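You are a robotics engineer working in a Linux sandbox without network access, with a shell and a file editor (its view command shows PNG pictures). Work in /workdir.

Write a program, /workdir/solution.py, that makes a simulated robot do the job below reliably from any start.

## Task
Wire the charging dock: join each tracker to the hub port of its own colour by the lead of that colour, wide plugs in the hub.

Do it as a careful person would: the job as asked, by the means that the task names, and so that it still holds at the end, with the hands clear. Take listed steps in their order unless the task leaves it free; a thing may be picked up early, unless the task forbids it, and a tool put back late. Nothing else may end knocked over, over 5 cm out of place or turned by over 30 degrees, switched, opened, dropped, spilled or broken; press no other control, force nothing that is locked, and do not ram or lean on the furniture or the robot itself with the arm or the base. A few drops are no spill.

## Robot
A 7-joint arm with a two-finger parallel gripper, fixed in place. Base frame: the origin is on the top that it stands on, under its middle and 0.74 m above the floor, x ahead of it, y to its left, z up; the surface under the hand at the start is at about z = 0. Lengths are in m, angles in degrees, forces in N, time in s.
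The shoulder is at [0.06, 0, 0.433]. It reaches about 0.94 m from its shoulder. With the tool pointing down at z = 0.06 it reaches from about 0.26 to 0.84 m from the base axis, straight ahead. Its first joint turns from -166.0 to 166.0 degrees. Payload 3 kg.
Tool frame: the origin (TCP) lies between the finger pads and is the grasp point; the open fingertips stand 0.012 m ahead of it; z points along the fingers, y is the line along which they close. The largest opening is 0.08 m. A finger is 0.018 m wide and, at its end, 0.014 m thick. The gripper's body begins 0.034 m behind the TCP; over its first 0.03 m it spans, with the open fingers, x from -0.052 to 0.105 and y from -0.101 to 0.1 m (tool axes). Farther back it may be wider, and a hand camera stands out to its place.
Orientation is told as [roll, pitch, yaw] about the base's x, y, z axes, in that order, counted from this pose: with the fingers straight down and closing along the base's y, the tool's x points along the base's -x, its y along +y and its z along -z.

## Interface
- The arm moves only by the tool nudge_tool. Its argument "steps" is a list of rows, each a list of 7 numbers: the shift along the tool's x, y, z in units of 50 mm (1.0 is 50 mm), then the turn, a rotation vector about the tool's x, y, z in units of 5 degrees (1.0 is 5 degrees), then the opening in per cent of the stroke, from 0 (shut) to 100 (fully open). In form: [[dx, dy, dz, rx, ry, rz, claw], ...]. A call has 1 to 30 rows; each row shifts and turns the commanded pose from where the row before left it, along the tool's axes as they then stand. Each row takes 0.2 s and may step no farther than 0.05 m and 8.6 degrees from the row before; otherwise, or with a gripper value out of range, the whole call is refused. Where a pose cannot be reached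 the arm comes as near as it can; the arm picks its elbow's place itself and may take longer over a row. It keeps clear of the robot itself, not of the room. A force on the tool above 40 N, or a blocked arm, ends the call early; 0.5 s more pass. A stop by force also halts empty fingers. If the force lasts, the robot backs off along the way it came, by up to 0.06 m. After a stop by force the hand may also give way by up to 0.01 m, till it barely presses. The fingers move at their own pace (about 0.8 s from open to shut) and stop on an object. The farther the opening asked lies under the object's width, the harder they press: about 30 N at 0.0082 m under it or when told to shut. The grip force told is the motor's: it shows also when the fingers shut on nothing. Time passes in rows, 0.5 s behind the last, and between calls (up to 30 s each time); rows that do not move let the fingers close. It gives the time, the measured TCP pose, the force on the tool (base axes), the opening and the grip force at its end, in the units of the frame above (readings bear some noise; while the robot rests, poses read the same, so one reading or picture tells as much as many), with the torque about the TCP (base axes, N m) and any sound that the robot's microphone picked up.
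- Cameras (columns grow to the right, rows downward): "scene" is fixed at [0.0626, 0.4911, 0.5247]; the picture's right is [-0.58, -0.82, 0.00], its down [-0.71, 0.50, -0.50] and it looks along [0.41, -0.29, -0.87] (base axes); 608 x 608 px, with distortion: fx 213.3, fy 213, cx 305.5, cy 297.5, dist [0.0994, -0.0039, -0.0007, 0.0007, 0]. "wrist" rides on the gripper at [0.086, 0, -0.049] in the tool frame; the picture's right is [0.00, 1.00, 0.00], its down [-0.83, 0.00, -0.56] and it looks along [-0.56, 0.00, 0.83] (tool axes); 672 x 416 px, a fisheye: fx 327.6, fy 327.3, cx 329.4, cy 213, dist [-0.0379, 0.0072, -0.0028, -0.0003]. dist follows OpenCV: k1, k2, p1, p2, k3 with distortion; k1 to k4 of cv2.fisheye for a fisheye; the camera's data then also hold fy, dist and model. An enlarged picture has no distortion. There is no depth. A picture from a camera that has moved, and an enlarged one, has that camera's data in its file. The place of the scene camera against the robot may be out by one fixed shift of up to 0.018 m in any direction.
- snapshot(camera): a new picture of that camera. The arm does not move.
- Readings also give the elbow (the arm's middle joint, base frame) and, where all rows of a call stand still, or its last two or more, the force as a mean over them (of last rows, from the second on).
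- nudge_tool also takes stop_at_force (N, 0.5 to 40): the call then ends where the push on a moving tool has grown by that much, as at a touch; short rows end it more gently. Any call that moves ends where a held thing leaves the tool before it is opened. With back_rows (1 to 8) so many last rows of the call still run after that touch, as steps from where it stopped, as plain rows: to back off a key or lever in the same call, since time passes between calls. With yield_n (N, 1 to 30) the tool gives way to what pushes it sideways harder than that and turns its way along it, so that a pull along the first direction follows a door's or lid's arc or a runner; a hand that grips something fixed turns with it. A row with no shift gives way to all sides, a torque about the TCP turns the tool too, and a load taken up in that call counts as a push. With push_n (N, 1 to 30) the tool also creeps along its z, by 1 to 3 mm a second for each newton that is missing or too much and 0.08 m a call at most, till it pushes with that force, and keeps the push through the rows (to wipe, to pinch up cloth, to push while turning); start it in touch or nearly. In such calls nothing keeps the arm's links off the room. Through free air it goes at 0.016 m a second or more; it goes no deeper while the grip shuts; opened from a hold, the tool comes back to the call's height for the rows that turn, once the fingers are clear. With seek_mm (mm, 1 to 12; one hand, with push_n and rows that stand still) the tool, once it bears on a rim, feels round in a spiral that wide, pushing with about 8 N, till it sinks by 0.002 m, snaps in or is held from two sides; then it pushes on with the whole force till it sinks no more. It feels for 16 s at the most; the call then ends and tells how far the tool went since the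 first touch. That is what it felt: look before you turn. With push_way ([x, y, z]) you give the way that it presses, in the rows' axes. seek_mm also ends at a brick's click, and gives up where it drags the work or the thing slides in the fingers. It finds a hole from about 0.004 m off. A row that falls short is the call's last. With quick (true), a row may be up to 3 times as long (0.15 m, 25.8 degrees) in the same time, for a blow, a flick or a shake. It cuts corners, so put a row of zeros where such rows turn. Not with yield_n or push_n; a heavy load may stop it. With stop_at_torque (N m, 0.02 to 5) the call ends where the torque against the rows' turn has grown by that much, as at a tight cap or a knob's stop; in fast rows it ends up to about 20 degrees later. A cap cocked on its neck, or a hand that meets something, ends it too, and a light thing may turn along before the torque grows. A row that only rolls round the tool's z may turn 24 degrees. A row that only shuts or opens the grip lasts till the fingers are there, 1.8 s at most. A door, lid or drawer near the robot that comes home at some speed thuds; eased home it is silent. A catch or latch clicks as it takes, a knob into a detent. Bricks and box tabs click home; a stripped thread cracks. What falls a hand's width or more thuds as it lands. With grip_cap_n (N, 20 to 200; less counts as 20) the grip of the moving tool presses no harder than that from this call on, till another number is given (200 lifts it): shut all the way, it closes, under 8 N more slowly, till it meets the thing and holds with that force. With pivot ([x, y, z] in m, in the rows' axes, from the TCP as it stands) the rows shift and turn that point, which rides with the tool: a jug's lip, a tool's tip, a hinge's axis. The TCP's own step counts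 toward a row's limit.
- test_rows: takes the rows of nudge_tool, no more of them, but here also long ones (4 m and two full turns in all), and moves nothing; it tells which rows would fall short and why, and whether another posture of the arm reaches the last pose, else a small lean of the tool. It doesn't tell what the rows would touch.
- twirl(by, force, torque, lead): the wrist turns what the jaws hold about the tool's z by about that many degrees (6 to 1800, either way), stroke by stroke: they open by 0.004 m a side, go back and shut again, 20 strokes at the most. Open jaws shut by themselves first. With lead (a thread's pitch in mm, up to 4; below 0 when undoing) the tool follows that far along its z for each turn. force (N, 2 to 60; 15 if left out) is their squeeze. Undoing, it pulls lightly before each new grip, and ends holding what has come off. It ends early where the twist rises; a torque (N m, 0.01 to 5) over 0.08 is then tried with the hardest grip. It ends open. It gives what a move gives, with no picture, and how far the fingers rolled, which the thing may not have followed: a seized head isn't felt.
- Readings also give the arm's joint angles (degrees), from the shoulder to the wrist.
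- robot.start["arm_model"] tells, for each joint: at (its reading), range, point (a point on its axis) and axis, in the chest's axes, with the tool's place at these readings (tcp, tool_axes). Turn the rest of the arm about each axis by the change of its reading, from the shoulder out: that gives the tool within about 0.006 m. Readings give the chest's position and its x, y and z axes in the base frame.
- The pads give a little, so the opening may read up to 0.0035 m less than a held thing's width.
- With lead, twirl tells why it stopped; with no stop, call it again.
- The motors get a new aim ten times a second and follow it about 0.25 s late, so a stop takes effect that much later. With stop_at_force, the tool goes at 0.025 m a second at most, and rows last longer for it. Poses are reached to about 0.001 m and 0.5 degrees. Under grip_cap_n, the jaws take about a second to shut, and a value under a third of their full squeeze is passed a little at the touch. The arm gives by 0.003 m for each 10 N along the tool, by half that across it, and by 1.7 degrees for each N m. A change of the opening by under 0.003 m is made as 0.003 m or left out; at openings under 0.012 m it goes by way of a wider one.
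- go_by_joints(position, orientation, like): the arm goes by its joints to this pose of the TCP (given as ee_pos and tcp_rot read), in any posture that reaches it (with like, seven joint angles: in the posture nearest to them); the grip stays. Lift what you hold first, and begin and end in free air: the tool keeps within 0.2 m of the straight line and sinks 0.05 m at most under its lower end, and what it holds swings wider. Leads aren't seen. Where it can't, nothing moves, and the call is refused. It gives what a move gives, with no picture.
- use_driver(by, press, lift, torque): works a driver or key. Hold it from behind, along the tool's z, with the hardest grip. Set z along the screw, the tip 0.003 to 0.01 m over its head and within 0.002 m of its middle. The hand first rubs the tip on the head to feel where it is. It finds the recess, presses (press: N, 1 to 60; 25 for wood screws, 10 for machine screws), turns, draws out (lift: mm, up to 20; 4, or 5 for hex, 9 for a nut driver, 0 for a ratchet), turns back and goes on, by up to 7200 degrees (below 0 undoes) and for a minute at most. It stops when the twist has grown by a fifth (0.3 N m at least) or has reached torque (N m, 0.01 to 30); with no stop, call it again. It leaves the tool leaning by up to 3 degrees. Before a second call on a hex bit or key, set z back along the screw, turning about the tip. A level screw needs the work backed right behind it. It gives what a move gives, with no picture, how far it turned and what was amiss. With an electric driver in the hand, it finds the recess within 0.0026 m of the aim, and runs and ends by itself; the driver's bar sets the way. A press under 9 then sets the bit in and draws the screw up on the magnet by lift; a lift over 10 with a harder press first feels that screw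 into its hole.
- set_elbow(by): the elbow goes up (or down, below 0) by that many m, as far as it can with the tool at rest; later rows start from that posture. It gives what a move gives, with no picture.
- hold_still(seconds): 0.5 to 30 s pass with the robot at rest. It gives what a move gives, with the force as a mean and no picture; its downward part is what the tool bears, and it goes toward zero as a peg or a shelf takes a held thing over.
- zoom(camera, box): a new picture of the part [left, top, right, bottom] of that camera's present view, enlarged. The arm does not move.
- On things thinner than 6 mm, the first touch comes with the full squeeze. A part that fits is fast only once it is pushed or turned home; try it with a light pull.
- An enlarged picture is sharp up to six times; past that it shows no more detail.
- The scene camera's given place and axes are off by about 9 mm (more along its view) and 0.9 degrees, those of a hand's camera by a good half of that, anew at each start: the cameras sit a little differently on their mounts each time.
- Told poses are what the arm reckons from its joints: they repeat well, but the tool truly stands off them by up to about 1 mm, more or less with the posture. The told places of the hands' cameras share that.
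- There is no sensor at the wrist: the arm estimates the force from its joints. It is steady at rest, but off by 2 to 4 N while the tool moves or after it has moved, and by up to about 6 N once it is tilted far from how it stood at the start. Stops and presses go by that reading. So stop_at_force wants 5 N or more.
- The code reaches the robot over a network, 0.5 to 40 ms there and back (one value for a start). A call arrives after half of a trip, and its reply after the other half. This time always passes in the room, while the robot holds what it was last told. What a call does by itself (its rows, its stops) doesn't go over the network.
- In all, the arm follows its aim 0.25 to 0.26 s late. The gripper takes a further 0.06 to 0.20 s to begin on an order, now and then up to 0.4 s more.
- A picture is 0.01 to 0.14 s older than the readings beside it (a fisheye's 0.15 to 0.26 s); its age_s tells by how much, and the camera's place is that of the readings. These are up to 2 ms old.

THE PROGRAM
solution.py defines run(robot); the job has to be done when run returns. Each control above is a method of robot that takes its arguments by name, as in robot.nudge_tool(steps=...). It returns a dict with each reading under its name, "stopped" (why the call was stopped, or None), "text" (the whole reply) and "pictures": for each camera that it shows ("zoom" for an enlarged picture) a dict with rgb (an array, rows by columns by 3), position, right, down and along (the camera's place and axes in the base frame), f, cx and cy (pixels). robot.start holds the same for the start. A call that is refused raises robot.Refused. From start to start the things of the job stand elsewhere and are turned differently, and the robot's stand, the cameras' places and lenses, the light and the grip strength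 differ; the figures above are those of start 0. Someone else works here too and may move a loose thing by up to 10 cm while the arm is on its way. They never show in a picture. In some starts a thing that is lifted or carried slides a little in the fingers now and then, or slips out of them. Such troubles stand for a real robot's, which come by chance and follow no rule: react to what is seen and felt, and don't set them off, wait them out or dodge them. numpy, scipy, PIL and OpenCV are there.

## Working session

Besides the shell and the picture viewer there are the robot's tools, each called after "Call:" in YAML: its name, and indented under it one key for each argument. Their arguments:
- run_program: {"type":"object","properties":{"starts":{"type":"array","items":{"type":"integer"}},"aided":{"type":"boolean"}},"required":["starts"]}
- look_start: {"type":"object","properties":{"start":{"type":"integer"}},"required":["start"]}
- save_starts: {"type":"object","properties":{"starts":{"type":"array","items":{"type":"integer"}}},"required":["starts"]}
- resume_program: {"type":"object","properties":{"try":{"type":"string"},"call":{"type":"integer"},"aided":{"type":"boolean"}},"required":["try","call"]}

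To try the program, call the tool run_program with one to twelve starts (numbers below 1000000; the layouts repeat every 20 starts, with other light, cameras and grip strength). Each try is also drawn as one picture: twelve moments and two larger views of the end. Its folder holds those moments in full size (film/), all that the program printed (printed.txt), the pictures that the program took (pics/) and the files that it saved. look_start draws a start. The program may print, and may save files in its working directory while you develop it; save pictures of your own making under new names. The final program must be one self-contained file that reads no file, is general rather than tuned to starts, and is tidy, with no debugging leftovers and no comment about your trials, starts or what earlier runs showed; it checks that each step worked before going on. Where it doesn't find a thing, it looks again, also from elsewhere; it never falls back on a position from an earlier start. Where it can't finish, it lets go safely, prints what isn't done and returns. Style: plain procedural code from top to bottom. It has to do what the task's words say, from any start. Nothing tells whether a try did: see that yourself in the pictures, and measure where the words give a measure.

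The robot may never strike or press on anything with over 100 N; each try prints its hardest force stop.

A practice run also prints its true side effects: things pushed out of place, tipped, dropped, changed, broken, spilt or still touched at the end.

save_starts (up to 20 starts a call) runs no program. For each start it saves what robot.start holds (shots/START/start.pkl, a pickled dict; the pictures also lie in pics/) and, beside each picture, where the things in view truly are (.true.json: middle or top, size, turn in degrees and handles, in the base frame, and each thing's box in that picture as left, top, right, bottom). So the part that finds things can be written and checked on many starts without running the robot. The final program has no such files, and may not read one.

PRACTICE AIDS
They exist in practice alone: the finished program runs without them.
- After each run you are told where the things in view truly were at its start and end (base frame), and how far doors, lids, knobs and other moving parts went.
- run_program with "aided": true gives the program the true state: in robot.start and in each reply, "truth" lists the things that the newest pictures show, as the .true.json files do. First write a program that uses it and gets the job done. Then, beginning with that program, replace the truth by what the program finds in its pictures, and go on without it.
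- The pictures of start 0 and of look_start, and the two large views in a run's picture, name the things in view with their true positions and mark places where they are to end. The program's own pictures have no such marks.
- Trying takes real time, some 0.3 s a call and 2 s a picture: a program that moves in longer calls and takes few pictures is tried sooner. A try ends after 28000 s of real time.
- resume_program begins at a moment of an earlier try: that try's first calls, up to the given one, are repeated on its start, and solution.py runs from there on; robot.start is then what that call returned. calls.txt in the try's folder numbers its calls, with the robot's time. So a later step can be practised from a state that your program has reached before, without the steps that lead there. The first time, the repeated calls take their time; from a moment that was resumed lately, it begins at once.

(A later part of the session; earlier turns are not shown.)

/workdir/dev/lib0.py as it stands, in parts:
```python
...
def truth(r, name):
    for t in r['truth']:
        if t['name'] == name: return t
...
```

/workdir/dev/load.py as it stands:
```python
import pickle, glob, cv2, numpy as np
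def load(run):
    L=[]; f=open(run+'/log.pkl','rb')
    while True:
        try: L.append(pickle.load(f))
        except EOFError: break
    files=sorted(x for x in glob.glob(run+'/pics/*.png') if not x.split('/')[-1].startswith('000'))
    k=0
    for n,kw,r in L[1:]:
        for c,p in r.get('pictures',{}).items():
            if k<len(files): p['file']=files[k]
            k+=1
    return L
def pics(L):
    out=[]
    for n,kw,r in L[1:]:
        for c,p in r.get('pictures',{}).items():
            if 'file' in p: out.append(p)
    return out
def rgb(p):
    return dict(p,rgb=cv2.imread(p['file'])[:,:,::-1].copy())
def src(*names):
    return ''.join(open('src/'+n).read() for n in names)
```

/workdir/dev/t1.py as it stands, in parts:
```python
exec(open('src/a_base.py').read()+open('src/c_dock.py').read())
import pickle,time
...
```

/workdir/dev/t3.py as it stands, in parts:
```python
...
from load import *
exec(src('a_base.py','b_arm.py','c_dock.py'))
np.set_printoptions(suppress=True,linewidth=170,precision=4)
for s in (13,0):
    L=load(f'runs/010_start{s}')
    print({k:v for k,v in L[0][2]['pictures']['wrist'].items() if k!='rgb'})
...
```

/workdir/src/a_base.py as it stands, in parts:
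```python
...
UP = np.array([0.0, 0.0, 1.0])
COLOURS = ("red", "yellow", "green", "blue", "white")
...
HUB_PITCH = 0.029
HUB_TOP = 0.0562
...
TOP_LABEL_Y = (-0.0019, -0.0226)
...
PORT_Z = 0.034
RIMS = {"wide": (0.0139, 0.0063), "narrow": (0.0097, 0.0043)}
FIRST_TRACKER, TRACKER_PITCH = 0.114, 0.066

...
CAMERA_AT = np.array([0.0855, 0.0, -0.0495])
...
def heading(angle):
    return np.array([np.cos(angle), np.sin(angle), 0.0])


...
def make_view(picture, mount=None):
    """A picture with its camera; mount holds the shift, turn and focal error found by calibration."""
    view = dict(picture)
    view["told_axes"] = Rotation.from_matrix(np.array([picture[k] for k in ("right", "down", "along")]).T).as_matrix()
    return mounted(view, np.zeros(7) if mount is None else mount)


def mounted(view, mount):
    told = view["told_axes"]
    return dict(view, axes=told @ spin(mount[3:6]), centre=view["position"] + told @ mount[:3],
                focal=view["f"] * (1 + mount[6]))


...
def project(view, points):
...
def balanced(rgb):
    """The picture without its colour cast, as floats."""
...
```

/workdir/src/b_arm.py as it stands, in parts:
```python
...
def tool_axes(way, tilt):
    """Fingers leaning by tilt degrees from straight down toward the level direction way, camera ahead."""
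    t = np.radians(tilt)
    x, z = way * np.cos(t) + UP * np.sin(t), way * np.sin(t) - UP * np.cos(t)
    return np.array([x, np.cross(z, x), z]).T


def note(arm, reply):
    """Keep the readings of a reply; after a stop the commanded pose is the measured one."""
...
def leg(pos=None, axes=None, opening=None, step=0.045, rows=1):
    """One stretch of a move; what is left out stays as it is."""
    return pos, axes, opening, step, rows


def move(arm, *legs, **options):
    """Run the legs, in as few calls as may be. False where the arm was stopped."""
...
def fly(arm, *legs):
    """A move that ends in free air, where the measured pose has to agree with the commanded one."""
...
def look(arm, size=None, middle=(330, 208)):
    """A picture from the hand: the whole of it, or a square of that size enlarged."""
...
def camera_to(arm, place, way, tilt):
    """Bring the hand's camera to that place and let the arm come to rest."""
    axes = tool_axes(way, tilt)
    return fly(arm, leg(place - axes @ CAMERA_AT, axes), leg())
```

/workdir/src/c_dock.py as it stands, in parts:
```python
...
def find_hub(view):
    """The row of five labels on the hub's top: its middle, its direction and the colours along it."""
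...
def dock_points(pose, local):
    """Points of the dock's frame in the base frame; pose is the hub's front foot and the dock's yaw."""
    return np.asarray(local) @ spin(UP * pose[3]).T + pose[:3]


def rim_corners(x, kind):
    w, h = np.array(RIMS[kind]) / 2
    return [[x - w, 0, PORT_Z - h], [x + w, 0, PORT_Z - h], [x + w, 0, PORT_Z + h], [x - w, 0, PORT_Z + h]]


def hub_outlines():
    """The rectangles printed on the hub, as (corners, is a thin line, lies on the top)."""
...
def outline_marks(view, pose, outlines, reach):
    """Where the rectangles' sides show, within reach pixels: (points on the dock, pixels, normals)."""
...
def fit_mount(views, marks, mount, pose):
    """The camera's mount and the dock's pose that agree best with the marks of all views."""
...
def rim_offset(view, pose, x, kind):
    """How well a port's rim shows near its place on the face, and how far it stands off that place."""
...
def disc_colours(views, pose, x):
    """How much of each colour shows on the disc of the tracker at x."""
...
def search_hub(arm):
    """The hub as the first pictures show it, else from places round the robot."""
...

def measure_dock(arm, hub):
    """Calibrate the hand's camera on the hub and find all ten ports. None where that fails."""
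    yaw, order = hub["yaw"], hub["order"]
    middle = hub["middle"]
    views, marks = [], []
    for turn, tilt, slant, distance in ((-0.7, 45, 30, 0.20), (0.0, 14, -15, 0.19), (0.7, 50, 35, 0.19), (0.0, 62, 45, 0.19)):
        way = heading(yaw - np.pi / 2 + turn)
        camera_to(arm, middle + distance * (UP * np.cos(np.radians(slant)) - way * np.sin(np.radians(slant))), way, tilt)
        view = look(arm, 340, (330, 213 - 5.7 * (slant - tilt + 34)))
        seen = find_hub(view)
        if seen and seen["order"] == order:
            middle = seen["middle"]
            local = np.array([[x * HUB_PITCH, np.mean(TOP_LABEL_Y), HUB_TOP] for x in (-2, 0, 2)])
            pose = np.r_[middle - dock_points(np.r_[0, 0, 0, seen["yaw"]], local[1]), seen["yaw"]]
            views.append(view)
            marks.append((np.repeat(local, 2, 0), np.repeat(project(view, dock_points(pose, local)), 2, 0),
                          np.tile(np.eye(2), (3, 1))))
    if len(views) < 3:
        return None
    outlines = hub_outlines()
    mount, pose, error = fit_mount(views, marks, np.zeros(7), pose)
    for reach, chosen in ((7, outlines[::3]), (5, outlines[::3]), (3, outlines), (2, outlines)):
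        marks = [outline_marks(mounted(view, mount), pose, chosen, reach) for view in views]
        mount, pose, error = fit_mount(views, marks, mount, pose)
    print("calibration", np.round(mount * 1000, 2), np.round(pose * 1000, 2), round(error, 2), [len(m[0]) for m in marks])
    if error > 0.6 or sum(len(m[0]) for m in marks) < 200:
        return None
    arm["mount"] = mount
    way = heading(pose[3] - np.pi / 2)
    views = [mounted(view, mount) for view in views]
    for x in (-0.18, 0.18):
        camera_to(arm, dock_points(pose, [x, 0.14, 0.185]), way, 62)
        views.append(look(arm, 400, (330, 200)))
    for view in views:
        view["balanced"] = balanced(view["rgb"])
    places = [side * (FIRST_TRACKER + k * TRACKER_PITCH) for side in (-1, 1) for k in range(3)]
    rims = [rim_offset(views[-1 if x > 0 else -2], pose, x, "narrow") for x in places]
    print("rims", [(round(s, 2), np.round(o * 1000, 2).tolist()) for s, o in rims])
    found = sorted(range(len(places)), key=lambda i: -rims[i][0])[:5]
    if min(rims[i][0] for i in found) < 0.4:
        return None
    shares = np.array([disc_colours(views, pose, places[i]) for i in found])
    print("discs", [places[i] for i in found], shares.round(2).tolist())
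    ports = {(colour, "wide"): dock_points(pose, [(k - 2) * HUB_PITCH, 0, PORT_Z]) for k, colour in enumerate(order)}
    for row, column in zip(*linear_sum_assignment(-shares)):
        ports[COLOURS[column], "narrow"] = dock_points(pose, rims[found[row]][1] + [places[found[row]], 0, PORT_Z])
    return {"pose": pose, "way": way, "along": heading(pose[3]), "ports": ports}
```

```bash
cd /workdir && sed -i 's/FIRST_TRACKER, TRACKER_PITCH = 0.114, 0.066/FIRST_TRACKER, TRACKER_PITCH = 0.118, 0.072/' src/a_base.py && cat > dev/t2.py <<'E'
import sys; sys.path.insert(0,'dev')
from load import *
exec(src('a_base.py','b_arm.py','c_dock.py'))
np.set_printoptions(suppress=True,linewidth=170)
outs=[]
for s in (13,0,8,9,18,5):
    P=[rgb(p) for p in pics(load(f'runs/010_start{s}'))]
    allv=[make_view(p) for p in P]
    views=[];marks=[]
    for view in allv:
        seen=find_hub(view)
        if seen:
            local = np.array([[x * HUB_PITCH, np.mean(TOP_LABEL_Y), HUB_TOP] for x in (-2, 0, 2)])
            pose = np.r_[seen['middle'] - dock_points(np.r_[0, 0, 0, seen["yaw"]], local[1]), seen["yaw"]]
            views.append(view)
            marks.append((np.repeat(local, 2, 0), np.repeat(project(view, dock_points(pose, local)), 2, 0),np.tile(np.eye(2), (3, 1))))
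    outlines=hub_outlines()
    mount, pose, error = fit_mount(views, marks, np.zeros(7), pose)
    print(s,len(views),np.round(mount * 1000, 2), np.round(pose * 1000, 2), round(error, 2))
    views=allv
    tr=[(rim_corners(x,'narrow'),True,False) for x in (-0.262,-0.19,-0.118,0.118,0.19)]
    for reach, chosen in ((12, outlines[::3]),(12, outlines[::3]),(7, outlines[::3]), (5, outlines[::3]), (3, outlines), (3, outlines+tr),(3, outlines+tr),(2, outlines+tr),(2, outlines+tr)):
        marks = [outline_marks(mounted(view, mount), pose, chosen, reach) for view in views]
        mount, pose, error = fit_mount(views, marks, mount, pose)
    print("  ", np.round(mount * 1000, 2), np.round(pose * 1000, 2), round(error, 2), [len(m[0]) for m in marks])
    for v,(local,found,normals) in zip(views,marks):
        r=((project(mounted(v,mount),dock_points(pose,local))-found)*normals).sum(1)
        sh=np.linalg.lstsq(normals,r,rcond=None)[0]
        print('      shift px',sh.round(2),'rest',np.median(abs(r-normals@sh)).round(2),'mm/px',round(np.linalg.norm(v['position']-pose[:3]-[0,0,0.05])/v['f']*1000,2))
E
python3 dev/t2.py
```

```text
13 4 [ 0.01  2.07 -7.98 -1.78 -0.15 -2.65  0.77] [373.07 271.07   7.17   6.87] 0.32
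   [  2.51  -2.28  10.35  -5.34 -18.73   1.88  17.87] [374.61 270.87   0.15   1.78] 0.25 [60, 60, 60, 201, 97, 112]
      shift px [-0.04 -0.29] rest 0.17 mm/px 0.43
      shift px [-0.22  0.18] rest 0.26 mm/px 0.41
      shift px [ 0.07 -0.22] rest 0.12 mm/px 0.41
      shift px [ 0.19 -0.12] rest 0.19 mm/px 0.39
      shift px [-0.36  0.22] rest 0.24 mm/px 0.71
      shift px [-0.1   0.31] rest 0.28 mm/px 0.66
0 3 [-2.38 -1.87 -0.54 -0.89  1.08 16.74 -0.27] [276.67 271.93   0.76 -25.19] 0.09
   [-0.07 -0.72 -1.31  9.98 -1.19 -7.08 21.66] [275.59 271.59  -0.34   0.68] 0.46 [60, 50, 40, 155, 99, 85]
      shift px [-0.04 -0.28] rest 0.18 mm/px 0.43
      shift px [-1.31  0.37] rest 0.45 mm/px 0.41
      shift px [-1.53 -1.51] rest 0.15 mm/px 0.41
      shift px [0.27 1.09] rest 0.37 mm/px 0.4
      shift px [ 0.54 -0.24] rest 0.3 mm/px 0.7
      shift px [-0.59 -0.33] rest 0.22 mm/px 0.71
8 4 [ -1.91  -5.87   1.98  -0.02   1.32 -21.28  -0.36] [274.87 221.77  -1.09   8.98] 0.42
   [ -1.72  -0.91  -5.05  15.42  -0.2  -13.37  11.36] [275.23 222.84   0.71  -2.57] 0.41 [59, 60, 43, 161, 112, 100]
      shift px [-0.12 -0.4 ] rest 0.3 mm/px 0.43
      shift px [-0.68  0.23] rest 0.36 mm/px 0.41
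      shift px [-0.57 -0.72] rest 0.32 mm/px 0.41
      shift px [0.45 1.29] rest 0.26 mm/px 0.4
      shift px [-0.24 -0.38] rest 0.19 mm/px 0.71
      shift px [-0.31 -0.3 ] rest 0.26 mm/px 0.7
9 5 [ 3.98 -1.86 -0.9   1.71 -4.41 -8.94  1.53] [273.58 221.04   1.2    0.57] 0.24
   [ 3.71 -3.32  4.33 -3.15 -2.01 -9.47 -6.25] [273.7  221.14   0.09   3.36] 0.32 [60, 60, 60, 63, 204, 100, 99]
      shift px [ 0.12 -0.01] rest 0.22 mm/px 1.13
      shift px [-0.44 -0.41] rest 0.17 mm/px 0.43
      shift px [-1.03  0.31] rest 0.18 mm/px 0.41
      shift px [-0.31 -0.53] rest 0.18 mm/px 0.41
      shift px [0.49 0.03] rest 0.15 mm/px 0.4
      shift px [-0.11  0.15] rest 0.3 mm/px 0.71
      shift px [-0.24  0.15] rest 0.23 mm/px 0.71
18 4 [-0.4   1.81 -3.41 -0.97 -0.42  0.79  0.53] [373.81 270.55   3.03   5.32] 0.28
   [ 0.49  0.88  4.95 -2.33 -6.34  4.18 10.44] [374.87 271.55   0.11   1.64] 0.34 [60, 47, 36, 192, 100, 115]
      shift px [ 0.09 -0.05] rest 0.23 mm/px 0.42
      shift px [-1.42 -0.11] rest 0.4 mm/px 0.42
      shift px [-1.14 -0.71] rest 0.24 mm/px 0.4
      shift px [0.5  0.11] rest 0.29 mm/px 0.39
      shift px [-0.33 -0.21] rest 0.35 mm/px 0.71
      shift px [-0.64 -0.07] rest 0.35 mm/px 0.65
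5 5 [-0.08 -0.32 -2.01 -4.25 -3.3   5.61  0.31] [374.49 271.24   1.46  -6.64] 0.24
   [  2.61  -1.85   3.57 -11.6  -15.17  -3.1  -18.69] [374.51 271.34   0.33   1.3 ] 0.48 [60, 60, 60, 60, 201, 108, 114]
      shift px [0.09 0.48] rest 0.24 mm/px 0.97
      shift px [-0.05 -0.4 ] rest 0.25 mm/px 0.42
      shift px [-0.57  0.02] rest 0.3 mm/px 0.41
      shift px [-0.17 -0.33] rest 0.29 mm/px 0.41
      shift px [0.55 0.86] rest 0.28 mm/px 0.4
      shift px [ 0.1  -0.45] rest 0.31 mm/px 0.71
      shift px [-0.97 -0.38] rest 0.3 mm/px 0.66
```

```bash
cd /workdir && python3 -c "
import json,glob
t=json.load(open(glob.glob('shots/1/pics/*scene*.true.json')[0]))
for x in (t if isinstance(t,list) else t.get('things',t)): print(x)
" | cut -c1-420; cat dev/e7.py; cat dev/e6.py
```

```text
{'name': 'red lead', 'centre': [0.59, 0.426, 0.002], 'corners': [[0.618, 0.482, 0.002], [0.573, 0.486, 0.002], [0.551, 0.351, 0.005], [0.61, 0.343, 0.005]], 'top_z': 0.005, 'box': [298, 278, 344, 297]}
{'name': 'wide red plug', 'centre': [0.608, 0.323, 0.005], 'size': [0.016, 0.009, 0.045], 'yaw': 173.0, 'tilt': 90, 'foot_top_z': [0.0, 0.009], 'box': [338, 275, 351, 280]}
{'name': 'narrow red plug', 'centre': [0.548, 0.332, 0.005], 'size': [0.012, 0.009, 0.042], 'yaw': 173.0, 'tilt': 90, 'foot_top_z': [0.0, 0.009], 'box': [344, 287, 357, 292]}
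{'name': 'yellow lead', 'centre': [0.445, 0.454, 0.002], 'corners': [[0.484, 0.379, 0.005], [0.458, 0.516, 0.002], [0.419, 0.51, 0.002], [0.424, 0.372, 0.005]], 'top_z': 0.005, 'box': [305, 306, 357, 336]}
{'name': 'wide yellow plug', 'centre': [0.486, 0.358, 0.005], 'size': [0.016, 0.009, 0.045], 'yaw': -174.0, 'tilt': 90, 'foot_top_z': [0.0, 0.009], 'box': [345, 300, 359, 308]}
{'name': 'narrow yellow plug', 'centre': [0.427, 0.353, 0.005], 'size': [0.012, 0.009, 0.042], 'yaw': -174.0, 'tilt': 90, 'foot_top_z': [0.0, 0.009], 'box': [357, 314, 370, 322]}
{'name': 'green lead', 'centre': [0.304, 0.458, 0.003], 'corners': [[0.355, 0.391, 0.005], [0.301, 0.52, 0.002], [0.265, 0.506, 0.002], [0.298, 0.374, 0.006]], 'top_z': 0.006, 'box': [325, 341, 382, 390]}
{'name': 'wide green plug', 'centre': [0.361, 0.371, 0.005], 'size': [0.016, 0.009, 0.045], 'yaw': -164.0, 'tilt': 90, 'foot_top_z': [0.0, 0.009], 'box': [363, 333, 377, 343]}
{'name': 'narrow green plug', 'centre': [0.303, 0.356, 0.005], 'size': [0.012, 0.009, 0.042], 'yaw': -165.0, 'tilt': 88, 'foot_top_z': [0.0, 0.01], 'box': [381, 349, 394, 360]}
{'name': 'blue lead', 'centre': [0.281, 0.451, 0.004], 'corners': [[0.329, 0.487, 0.005], [0.29, 0.512, 0.007], [0.215, 0.42, 0.005], [0.262, 0.353, 0.005]], 'top_z': 0.007, 'box': [328, 358, 398, 398]}
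{'name': 'wide blue plug', 'centre': [0.255, 0.334, 0.005], 'size': [0.016, 0.009, 0.045], 'yaw': 159.0, 'tilt': 90, 'foot_top_z': [0.0, 0.009], 'box': [398, 366, 418, 374]}
{'name': 'narrow blue plug', 'centre': [0.207, 0.402, 0.005], 'size': [0.012, 0.009, 0.042], 'yaw': 155.0, 'tilt': 90, 'foot_top_z': [0.0, 0.009], 'box': [384, 394, 405, 403]}
{'name': 'white lead', 'centre': [0.133, 0.425, 0.002], 'corners': [[0.152, 0.484, 0.002], [0.114, 0.484, 0.002], [0.099, 0.348, 0.005], [0.159, 0.344, 0.005]], 'top_z': 0.005, 'box': [372, 411, 459, 476]}
{'name': 'wide white plug', 'centre': [0.157, 0.324, 0.005], 'size': [0.016, 0.009, 0.045], 'yaw': 177.0, 'tilt': 90, 'foot_top_z': [0.0, 0.009], 'box': [432, 404, 456, 418]}
{'name': 'narrow white plug', 'centre': [0.098, 0.329, 0.005], 'size': [0.012, 0.009, 0.042], 'yaw': 177.0, 'tilt': 90, 'foot_top_z': [0.0, 0.009], 'box': [455, 440, 480, 454]}
def run(robot):
    S.r = robot.start
    D = np.array([0,-1.,0]); R = toolB(D, 25)
    base = np.array([0.3754, 0.2708+0.0255+0.002, 0.0445])
    def q(v, n=1):
        Rr = pose(S.r)[1]
        S.r = robot.nudge_tool(steps=[[float(a) for a in Rr.T@np.array(v)/0.05/n]+[0,0,0,0]]*n)
    import io, contextlib
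    for dx, dz in [(0,0),(0,0.7),(0,1.4),(0,2.1),(0,3),(0,-0.7),(0,-1.4),(0,-2.1),(0,-3),(0.8,0),(1.6,0),(2.4,0),(-0.8,0),(-1.6,0),(-2.4,0)]:
        tgt = base + np.array([dx,0,dz])/1000
        for k in range(3):
            e = tgt - pose(S.r)[0]
            if np.abs(e).max() < 0.00025: break
            q(e*(1 if k==0 else 0.5))
        out = [((pose(S.r)[0]-base)*1000).round(1).tolist()]
        for k in range(3):
            q(D*0.003, 3); out.append((((pose(S.r)[0]-base)*1000).round(1).tolist(), S.r['force'], S.r.get('heard')))
        print((dx,dz), *out)
        q(-D*0.009, 3)
    r = robot.zoom(camera='wrist', box=[230,190,430,390]); keep('f', r)
def run(robot):
    S.r = robot.start
    T = 25
    name = 'wide yellow plug'
    t = truth(robot.start, name); a = np.radians(t['yaw'] + 90); d = np.array([np.cos(a), np.sin(a), 0])
    c = np.array(t['centre']); R = toolB(d, T)
    p = c - d*0.003; p[2] = 0.08
    go(robot, p, R, 40); print(S.r['joint angles'])
    keep('a', robot.snapshot(camera='wrist'))
    p[2] = 0.02; fine(robot, p, R, 40)
    for i in range(9):
        shift(robot, [0,0,-0.001], 40)
        if abs(S.r['force'][2]) > 6: break
    shift(robot, [0,0,0.002], 40)
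    keep('b', robot.zoom(camera='wrist', box=[230,190,430,390]))
    still(robot, 0, 1); still(robot, 0, 2)
    r = robot.zoom(camera='wrist', box=[230,190,430,390]); keep('c', r); print(tr(r, name))
    z0 = S.r['ee_pos'][2]
    shift(robot, [0,0,0.03], 0, 3)
    r = robot.zoom(camera='wrist', box=[230,190,430,390]); keep('d', r); print(tr(r, name))
    D = np.array([0,-1.,0]); R = toolB(D, T)
    port = np.array([0.3754, 0.2708, 0.034])
    p = port - D*(0.0255+0.006) + UP*(z0-0.0045)
    go(robot, p - D*0.02, R, 0, step=0.02); fine(robot, p, R, 0); print(S.r['joint angles'])
    r = robot.zoom(camera='wrist', box=[230,190,430,390]); keep('e', r); print(tr(r, name))
    for i in range(14):
        shift(robot, D*0.0015, 0)
        if abs(S.r['force'][1]) > 25: break
    r = robot.zoom(camera='wrist', box=[230,190,430,390]); keep('f', r); print(tr(r, name))
    keep('g', robot.snapshot(camera='scene'))
```

View /workdir/dev/m_scene0.png

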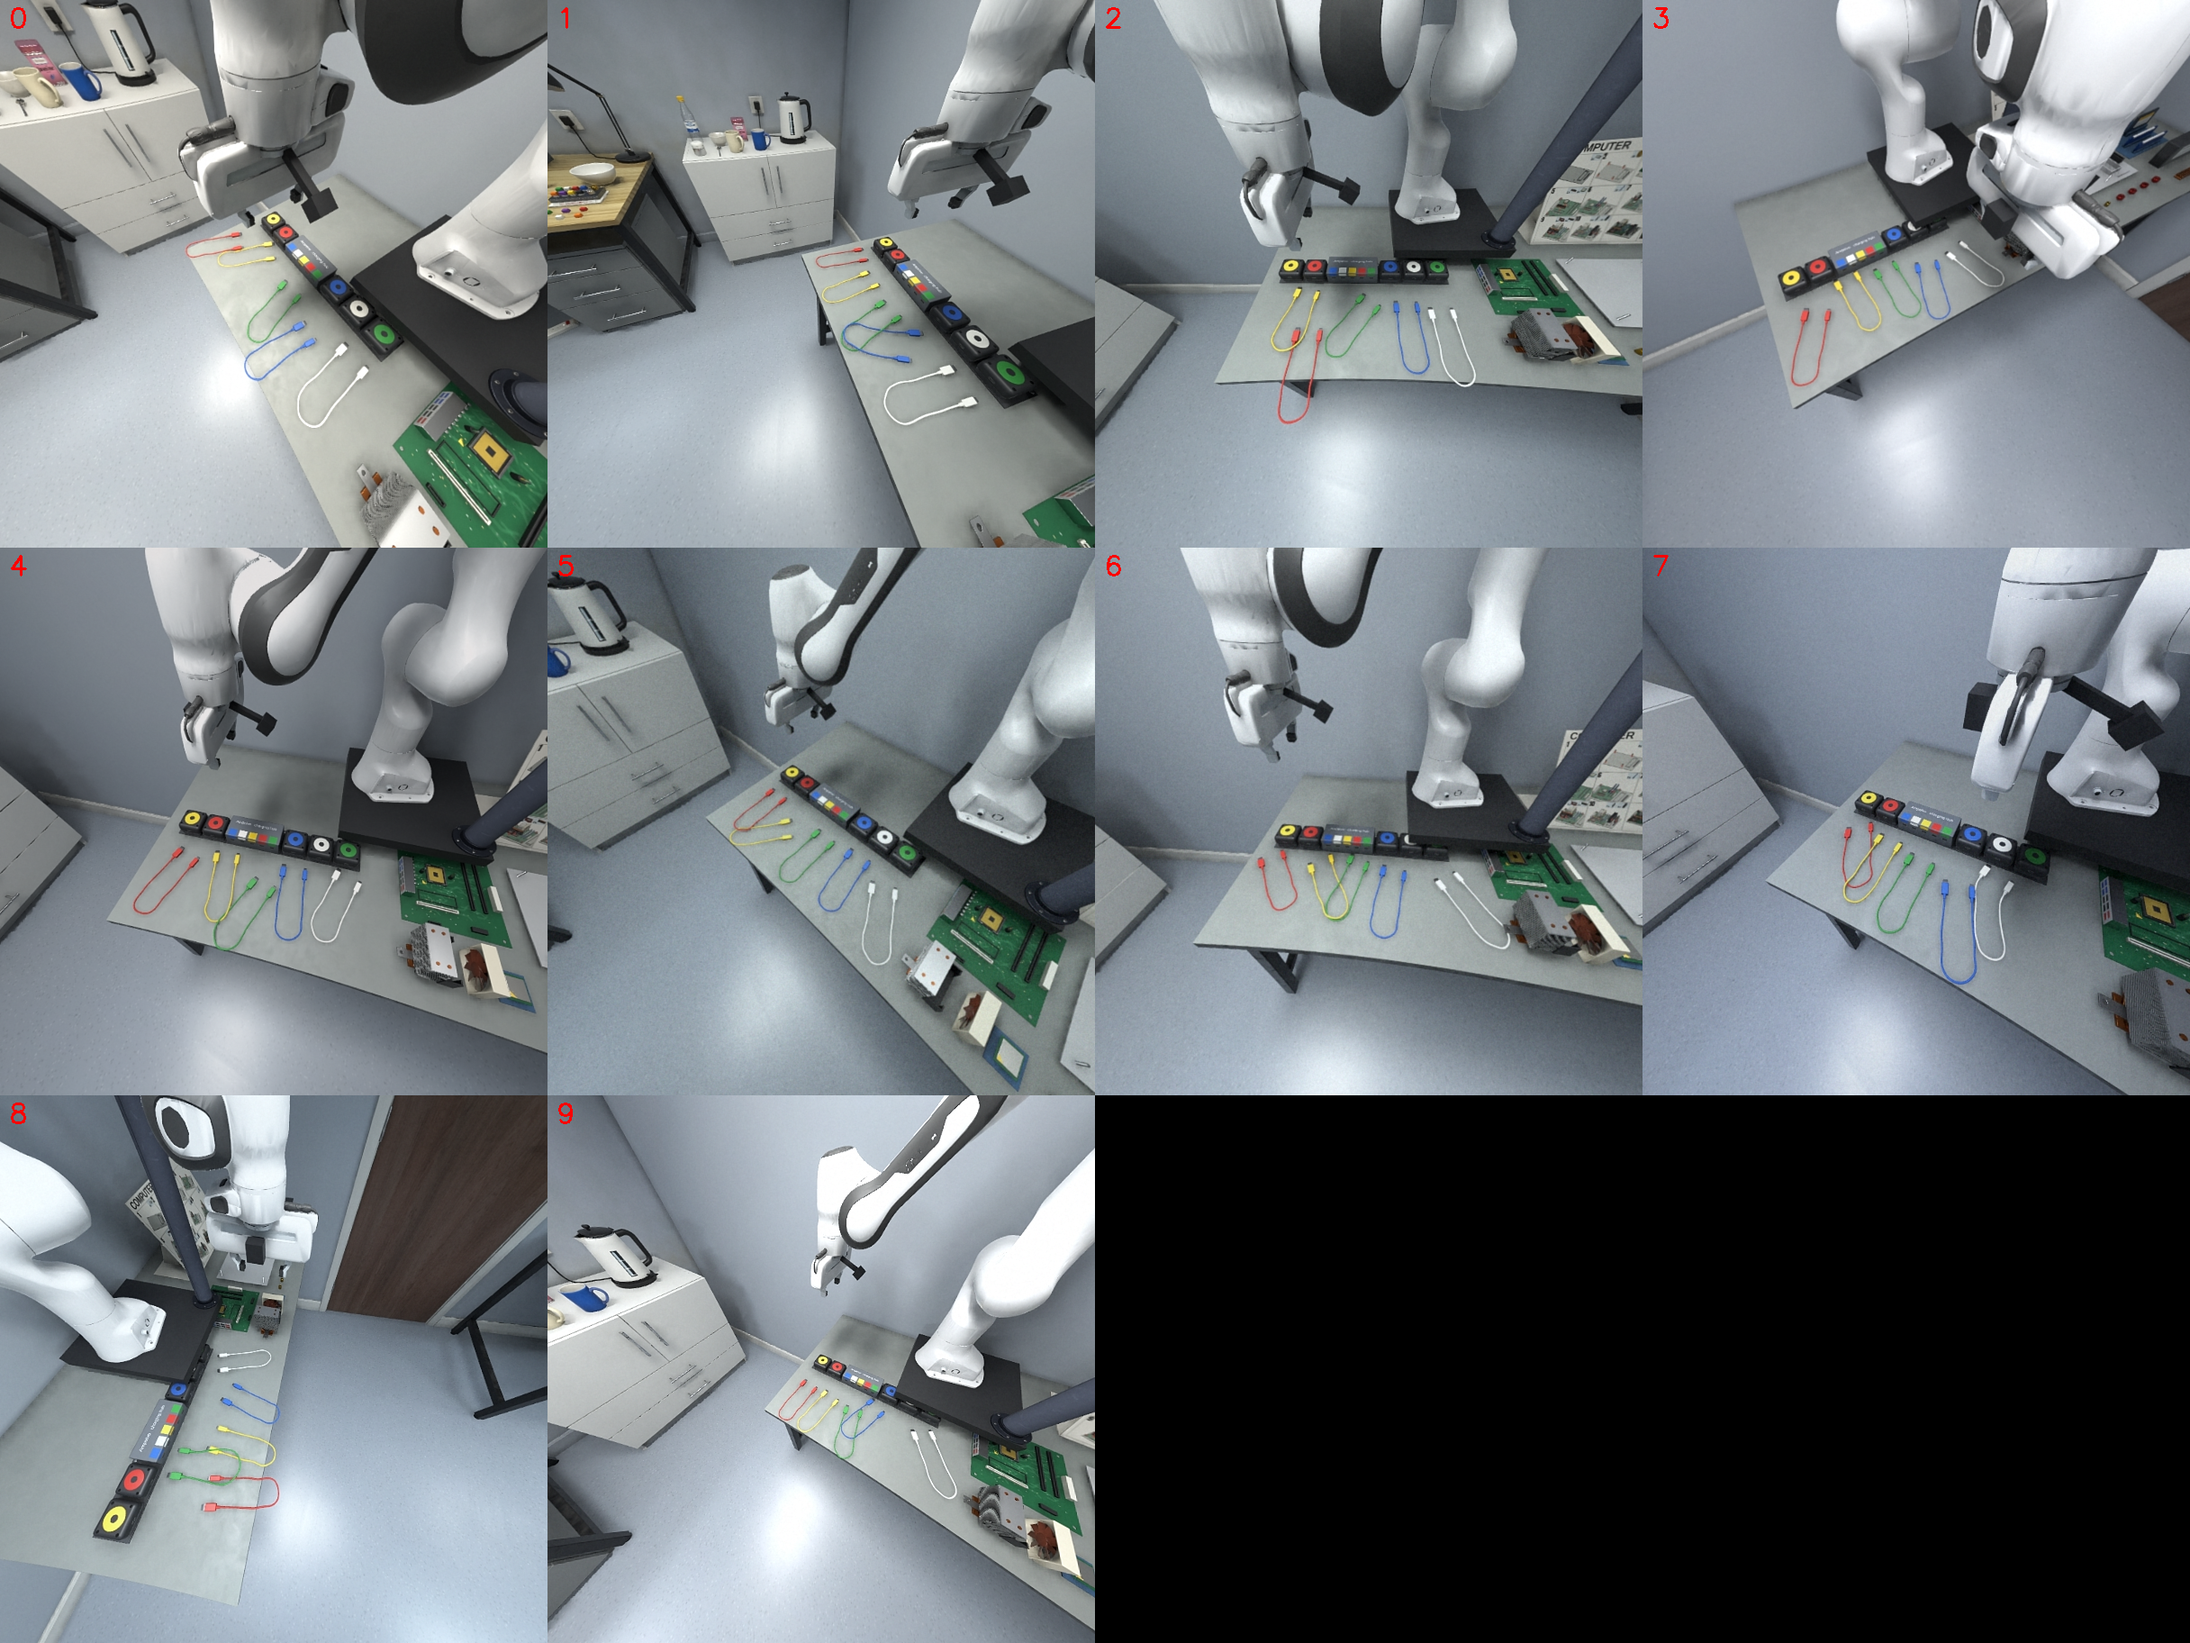

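```bash
cd /workdir && python3 - <<'E'
s=open('src/c_dock.py').read()
i=s.index('def measure_dock')
s=s[:i]+'''def measure_dock(arm, hub):
    """Calibrate the hand's camera on the hub and find all ten ports. None where that fails."""
    yaw, order, middle = hub["yaw"], hub["order"], hub["middle"]
    views, marks = [], []
    for turn, slant, aside in ((-0.7, 30, 0), (0, -15, 0), (0.7, 35, 0), (0, 45, -0.06), (0, 45, 0.06)):
        way = heading(yaw - np.pi / 2 + turn)
        back = UP * np.cos(np.radians(slant)) - way * np.sin(np.radians(slant))
        camera_to(arm, middle + heading(yaw) * aside + 0.19 * back, way, max(14, slant + 16))
        view = look(arm, 400 if aside else 340, (330, 150))
        seen = find_hub(view)
        if seen and seen["order"] == order:
            middle = seen["middle"]
            local = np.array([[x * HUB_PITCH, np.mean(TOP_LABEL_Y), HUB_TOP] for x in (-2, 0, 2)])
            pose = np.r_[middle - dock_points(np.r_[0, 0, 0, seen["yaw"]], local[1]), seen["yaw"]]
            views.append(view)
            marks.append((np.repeat(local, 2, 0), np.repeat(project(view, dock_points(pose, local)), 2, 0),
                          np.tile(np.eye(2), (3, 1))))
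    if len(views) < 4:
        return None
    outlines = hub_outlines()
    mount, pose, error = fit_mount(views, marks, np.zeros(7), pose)
    for reach, chosen in ((10, outlines[::3]), (7, outlines[::3]), (5, outlines[::3]), (3, outlines), (2, outlines)):
        marks = [outline_marks(mounted(view, mount), pose, chosen, reach) for view in views]
        mount, pose, error = fit_mount(views, marks, mount, pose)
    print("calibration", np.round(mount * 1000, 2), np.round(pose * 1000, 2), round(error, 2), [len(m[0]) for m in marks])
    way = heading(pose[3] - np.pi / 2)
    for x in (0.2, -0.2):
        camera_to(arm, dock_points(pose, [x, 0.12, 0.185]), way, 58)
        views.append(look(arm, 360, (330, 150)))
    places = [side * (FIRST_TRACKER + k * TRACKER_PITCH) for side in (-1, 1) for k in range(3)]
    scores = [rim_offset(mounted(views[-2 if x > 0 else -1], mount), pose, x, "narrow")[0] for x in places]
    print("rims", np.round(scores, 2))
    places = [places[i] for i in np.argsort(scores)[-5:]]
    outlines += [(rim_corners(x, "narrow"), True, False) for x in places]
    for reach in (4, 3, 2):
        marks = [outline_marks(mounted(view, mount), pose, outlines, reach) for view in views]
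        mount, pose, error = fit_mount(views, marks, mount, pose)
    print("calibration", np.round(mount * 1000, 2), np.round(pose * 1000, 2), round(error, 2), [len(m[0]) for m in marks])
    if error > 0.8 or sorted(scores)[-5] < 0.4:
        return None
    arm["mount"] = mount
    views = [dict(mounted(view, mount), balanced=balanced(view["rgb"])) for view in views[-2:]]
    shares = np.array([disc_colours(views, pose, x) for x in places])
    print("discs", places, shares.round(2).tolist())
    ports = {(colour, "wide"): (k - 2) * HUB_PITCH for k, colour in enumerate(order)}
    ports.update({(COLOURS[column], "narrow"): places[row] for row, column in zip(*linear_sum_assignment(-shares))})
    return {"pose": pose, "way": heading(pose[3] - np.pi / 2), "along": heading(pose[3]), "ports": ports}
'''
open('src/c_dock.py','w').write(s)
s=open('src/b_arm.py').read()
s=s.replace("return fly(arm, leg(place - axes @ CAMERA_AT, axes), leg())","return fly(arm, leg(place - axes @ CAMERA_AT, axes), leg(rows=2))")
open('src/b_arm.py','w').write(s)
E
cat > dev/e9.py <<'E'


TIP = {"wide": 0.0225, "narrow": 0.021}
WIDTH = {"wide": 0.016, "narrow": 0.012}
SHELL = {"wide": 0.010, "narrow": 0.007}
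TILT = 25
ORDER = [("blue","narrow"),("blue","wide"),("white","narrow"),("white","wide"),("green","wide"),("green","narrow"),
         ("red","narrow"),("red","wide"),("yellow","wide"),("yellow","narrow")]


def survey(arm, dock):
    for x in (0.15, -0.15):
        camera_to(arm, dock_points(dock["pose"], [x, 0.10, 0.26]), dock["way"], 30)
        look(arm, 416)


def tr(arm, colour, kind):
    t = arm["robot"].truth[f"{kind} {colour} plug"]
    return np.array(t["centre"]), heading(np.radians(t["yaw"] + 90)), t["tilt"], t["foot_top_z"]


def do_plug(arm, dock, colour, kind):
    print("=====", colour, kind)
    way, along = dock["way"], dock["along"]
    c, d, _, _ = tr(arm, colour, kind)
    camera_to(arm, c * [1, 1, 0] + UP * 0.18, d, 30)
    look(arm, 300, (330, 170))
    c, d, tilt, foot = tr(arm, colour, kind); print(c, d, tilt, foot)
    axes = tool_axes(d, TILT)
    p = c - d * 0.003; p[2] = 0.0163
    fly(arm, leg(p + UP * 0.05, axes, WIDTH[kind] + 0.012), leg(p + UP * 0.012, step=0.02))
    move(arm, leg(p, step=0.004), stop_at_force=7)
    move(arm, leg(opening=0))
    z0 = arm["pos"][2]
    port = dock_points(dock["pose"], [dock["ports"][colour, kind], 0, PORT_Z])
    reach = TIP[kind] + 0.003
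    front = port - way * reach + UP * (z0 - 0.0045)
    axes = tool_axes(way, TILT)
    fly(arm, leg(p + UP * 0.06, step=0.02), leg(front - way * 0.05 + UP * 0.035, axes, step=0.03), leg(rows=2))
    look(arm, 200, (330, 290)); print(tr(arm, colour, kind))
    fly(arm, leg(front - way * 0.012 + UP * 0.02, step=0.02), leg(front - way * 0.004, step=0.01), leg(rows=2))
    v = look(arm, 200, (330, 290)); print(tr(arm, colour, kind), "target", front.round(4))
    move(arm, leg(front + way * 0.004, step=0.002), stop_at_force=8)
    depth = lambda: round(float((arm["pos"] - front) @ way) * 1000, 1)
    print("depth", depth())
    for k in range(7):
        here = arm["aim"]
        if depth() < 2.5:
            a = 0.0012 + 0.0005 * k
            move(arm, leg(front + way * 0.005), leg(front + way * 0.005 + along * a, rows=2), leg(front + way * 0.005 - along * a, rows=4), leg(front + way * 0.005, rows=2))
        else:
            move(arm, leg(here + way * 0.004, step=0.002))
        print("depth", depth(), arm["heard"])
        if "snap" in arm["heard"] or arm["reply"]["stopped"]: break
    look(arm, 200, (330, 290)); print(tr(arm, colour, kind))
    here = arm["pos"]
    move(arm, leg(here - way * 0.001))
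    move(arm, leg(opening=WIDTH[kind] + 0.003))
    move(arm, leg(here + UP * 0.02 - way * 0.003, step=0.005), stop_at_force=15)
    fly(arm, leg(here + UP * 0.06, step=0.02))
    look(arm, 300, (330, 266)); print(tr(arm, colour, kind))


def run(robot):
    arm = {"robot": robot, "mount": np.zeros(7), "opening": 0.08}
    note(arm, robot.start)
    hub = search_hub(arm); print(hub)
    dock = measure_dock(arm, hub); print(dock)
    for i, (colour, kind) in enumerate(ORDER):
        if i % 2 == 0: survey(arm, dock)
        do_plug(arm, dock, colour, kind)
    survey(arm, dock)
E
cat > dev/mk.sh <<'E'
#!/bin/bash
cd /workdir; cat "$@" dev/harness.py > solution.py; python3 -m py_compile solution.py && wc -l solution.py
E
chmod +x dev/mk.sh; dev/mk.sh src/a_base.py src/b_arm.py src/c_dock.py dev/e9.py
```

```text
505 solution.py
```

Call:
run_program:
  starts: [0,4,5]
  aided: true

```text
start 0: the program ran to its end; ended at 351 s after 262 calls; force stops 2, the hardest at 42 N; side effects: none; picture: runs/011_start0/film.png
truly, at the start (base frame, m): red lead middle [0.527, 0.468, 0.002]; wide red plug middle [0.518, 0.364, 0.005], turned 158.0 degrees; narrow red plug middle [0.463, 0.388, 0.005], turned 158.0 degrees; yellow lead middle [0.43, 0.399, 0.002]; wide yellow plug middle [0.417, 0.294, 0.005], turned 153.0 degrees; narrow yellow plug middle [0.364, 0.322, 0.005], turned 153.0 degrees; green lead middle [0.208, 0.436, 0.002]; wide green plug middle [0.264, 0.346, 0.005], turned -163.0 degrees; narrow green plug middle [0.205, 0.336, 0.005], turned -166.0 degrees; blue lead middle [0.127, 0.479, 0.002]; wide blue plug middle [0.142, 0.379, 0.005], turned 173.0 degrees; narrow blue plug middle [0.095, 0.383, 0.005], turned 172.0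 degrees; white lead middle [0.001, 0.424, 0.002]; wide white plug middle [0.04, 0.328, 0.005], turned -175.0 degrees; narrow white plug middle [-0.02, 0.324, 0.005], turned -175.0 degrees
truly, at the end (base frame, m): red lead middle [0.15, 0.344, 0.03]; wide red plug middle [0.244, 0.285, 0.034], turned -174.0 degrees; narrow red plug middle [0.114, 0.282, 0.029], turned 40.0 degrees; yellow lead middle [0.129, 0.332, 0.041]; wide yellow plug middle [0.111, 0.277, 0.013], turned 169.0 degrees; narrow yellow plug middle [0.085, 0.288, 0.033], turned 179.0 degrees; green lead middle [0.085, 0.389, 0.01]; wide green plug middle [0.195, 0.316, 0.005], turned -142.0 degrees; narrow green plug middle [0.013, 0.289, 0.034], turned 179.0 degrees; blue lead middle [0.109, 0.378, 0.003]; wide blue plug middle [0.14, 0.295, 0.005], turned -178.0 degrees; narrow blue plug middle [0.15, 0.288, 0.024], turned -158.0 degrees; white lead middle [0.293, 0.335, 0.037]; wide white plug middle [0.214, 0.319, 0.011], turned 147.0 degrees; narrow white plug middle [0.452, 0.287, 0.035], turned -140.0 degrees; cooler middle [-0.158, 0.443, 0.053], turned 180.0 degrees
real s 2408 cpu 8.0

start 4: the program ran to its end; ended at 322 s after 257 calls; force stops 3, the hardest at 51 N; side effects: none; picture: runs/011_start4/film.png
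truly, at the start (base frame, m): red lead middle [0.58, 0.437, 0.002]; wide red plug middle [0.579, 0.333, 0.005], turned 163.0 degrees; narrow red plug middle [0.522, 0.352, 0.005], turned 163.0 degrees; yellow lead middle [0.419, 0.416, 0.004]; wide yellow plug middle [0.467, 0.322, 0.005], turned -168.0 degrees; narrow yellow plug middle [0.408, 0.315, 0.005], turned -172.0 degrees; green lead middle [0.355, 0.471, 0.004]; wide green plug middle [0.347, 0.373, 0.005], turned 155.0 degrees; narrow green plug middle [0.292, 0.385, 0.005], turned 160.0 degrees; blue lead middle [0.236, 0.417, 0.002]; wide blue plug middle [0.274, 0.32, 0.005], turned -176.0 degrees; narrow blue plug middle [0.214, 0.317, 0.005], turned -176.0 degrees; white lead middle [0.137, 0.4, 0.002]; wide white plug middle [0.132, 0.296, 0.005], turned 161.0 degrees; narrow white plug middle [0.076, 0.317, 0.005], turned 161.0 degrees
truly, at the end (base frame, m): red lead middle [0.551, 0.346, 0.017]; wide red plug middle [0.51, 0.394, 0.008], turned 30.0 degrees; narrow red plug middle [0.495, 0.287, 0.033], turned 174.0 degrees; yellow lead middle [0.321, 0.384, 0.008]; wide yellow plug middle [0.39, 0.3, 0.006], turned -154.0 degrees; narrow yellow plug middle [0.385, 0.331, 0.005], turned -121.0 degrees; green lead middle [0.225, 0.373, 0.019]; wide green plug middle [0.317, 0.285, 0.033], turned -179.0 degrees; narrow green plug middle [0.117, 0.29, 0.034], turned 168.0 degrees; blue lead middle [0.219, 0.382, 0.049]; wide blue plug middle [0.332, 0.325, 0.005], turned -171.0 degrees; narrow blue plug middle [0.144, 0.345, 0.02], turned -121.0 degrees; white lead middle [0.16, 0.324, 0.032]; wide white plug middle [0.268, 0.305, 0.005], turned 119.0 degrees; narrow white plug middle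 [0.161, 0.284, 0.005], turned -125.0 degrees; cooler middle [-0.058, 0.443, 0.053], turned 180.0 degrees
real s 2454 cpu 8.6

start 5: the program ran to its end; ended at 355 s after 266 calls; force stops 2, the hardest at 42 N; side effects: none; picture: runs/011_start5/film.png
truly, at the start (base frame, m): red lead middle [0.553, 0.426, 0.003]; wide red plug middle [0.588, 0.329, 0.005], turned -176.0 degrees; narrow red plug middle [0.528, 0.326, 0.005], turned -179.0 degrees; yellow lead middle [0.494, 0.473, 0.002]; wide yellow plug middle [0.458, 0.375, 0.005], turned 149.0 degrees; narrow yellow plug middle [0.412, 0.412, 0.005], turned 142.0 degrees; green lead middle [0.326, 0.443, 0.002]; wide green plug middle [0.357, 0.343, 0.005], turned -180.0 degrees; narrow green plug middle [0.297, 0.344, 0.005], turned -180.0 degrees; blue lead middle [0.196, 0.424, 0.002]; wide blue plug middle [0.239, 0.329, 0.005], turned -173.0 degrees; narrow blue plug middle [0.179, 0.323, 0.005], turned -173.0 degrees; white lead middle [0.056, 0.439, 0.002]; wide white plug middle [0.129, 0.365, 0.005], turned -152.0 degrees; narrow white plug middle [0.076, 0.338, 0.005], turned -152.0 degrees
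truly, at the end (base frame, m): red lead middle [0.401, 0.357, 0.024]; wide red plug middle [0.321, 0.293, 0.007], turned 139.0 degrees; narrow red plug middle [0.483, 0.295, 0.006], turned -120.0 degrees; yellow lead middle [0.468, 0.36, 0.018]; wide yellow plug middle [0.377, 0.289, 0.035], turned 174.0 degrees; narrow yellow plug middle [0.564, 0.29, 0.034], turned -179.0 degrees; green lead middle [0.231, 0.372, 0.017]; wide green plug middle [0.317, 0.285, 0.033], turned -179.0 degrees; narrow green plug middle [0.121, 0.288, 0.034], turned 155.0 degrees; blue lead middle [0.447, 0.383, 0.009]; wide blue plug middle [0.431, 0.294, 0.005], turned 160.0 degrees; narrow blue plug middle [0.464, 0.289, 0.005], turned -152.0 degrees; white lead middle [0.213, 0.386, 0.009]; wide white plug middle [0.136, 0.351, 0.005], turned 101.0 degrees; narrow white plug middle [0.187, 0.29, 0.033], turned 173.0 degrees; cooler middle [-0.058, 0.443, 0.053], turned 180.0 degrees
real s 2429 cpu 9.0
```

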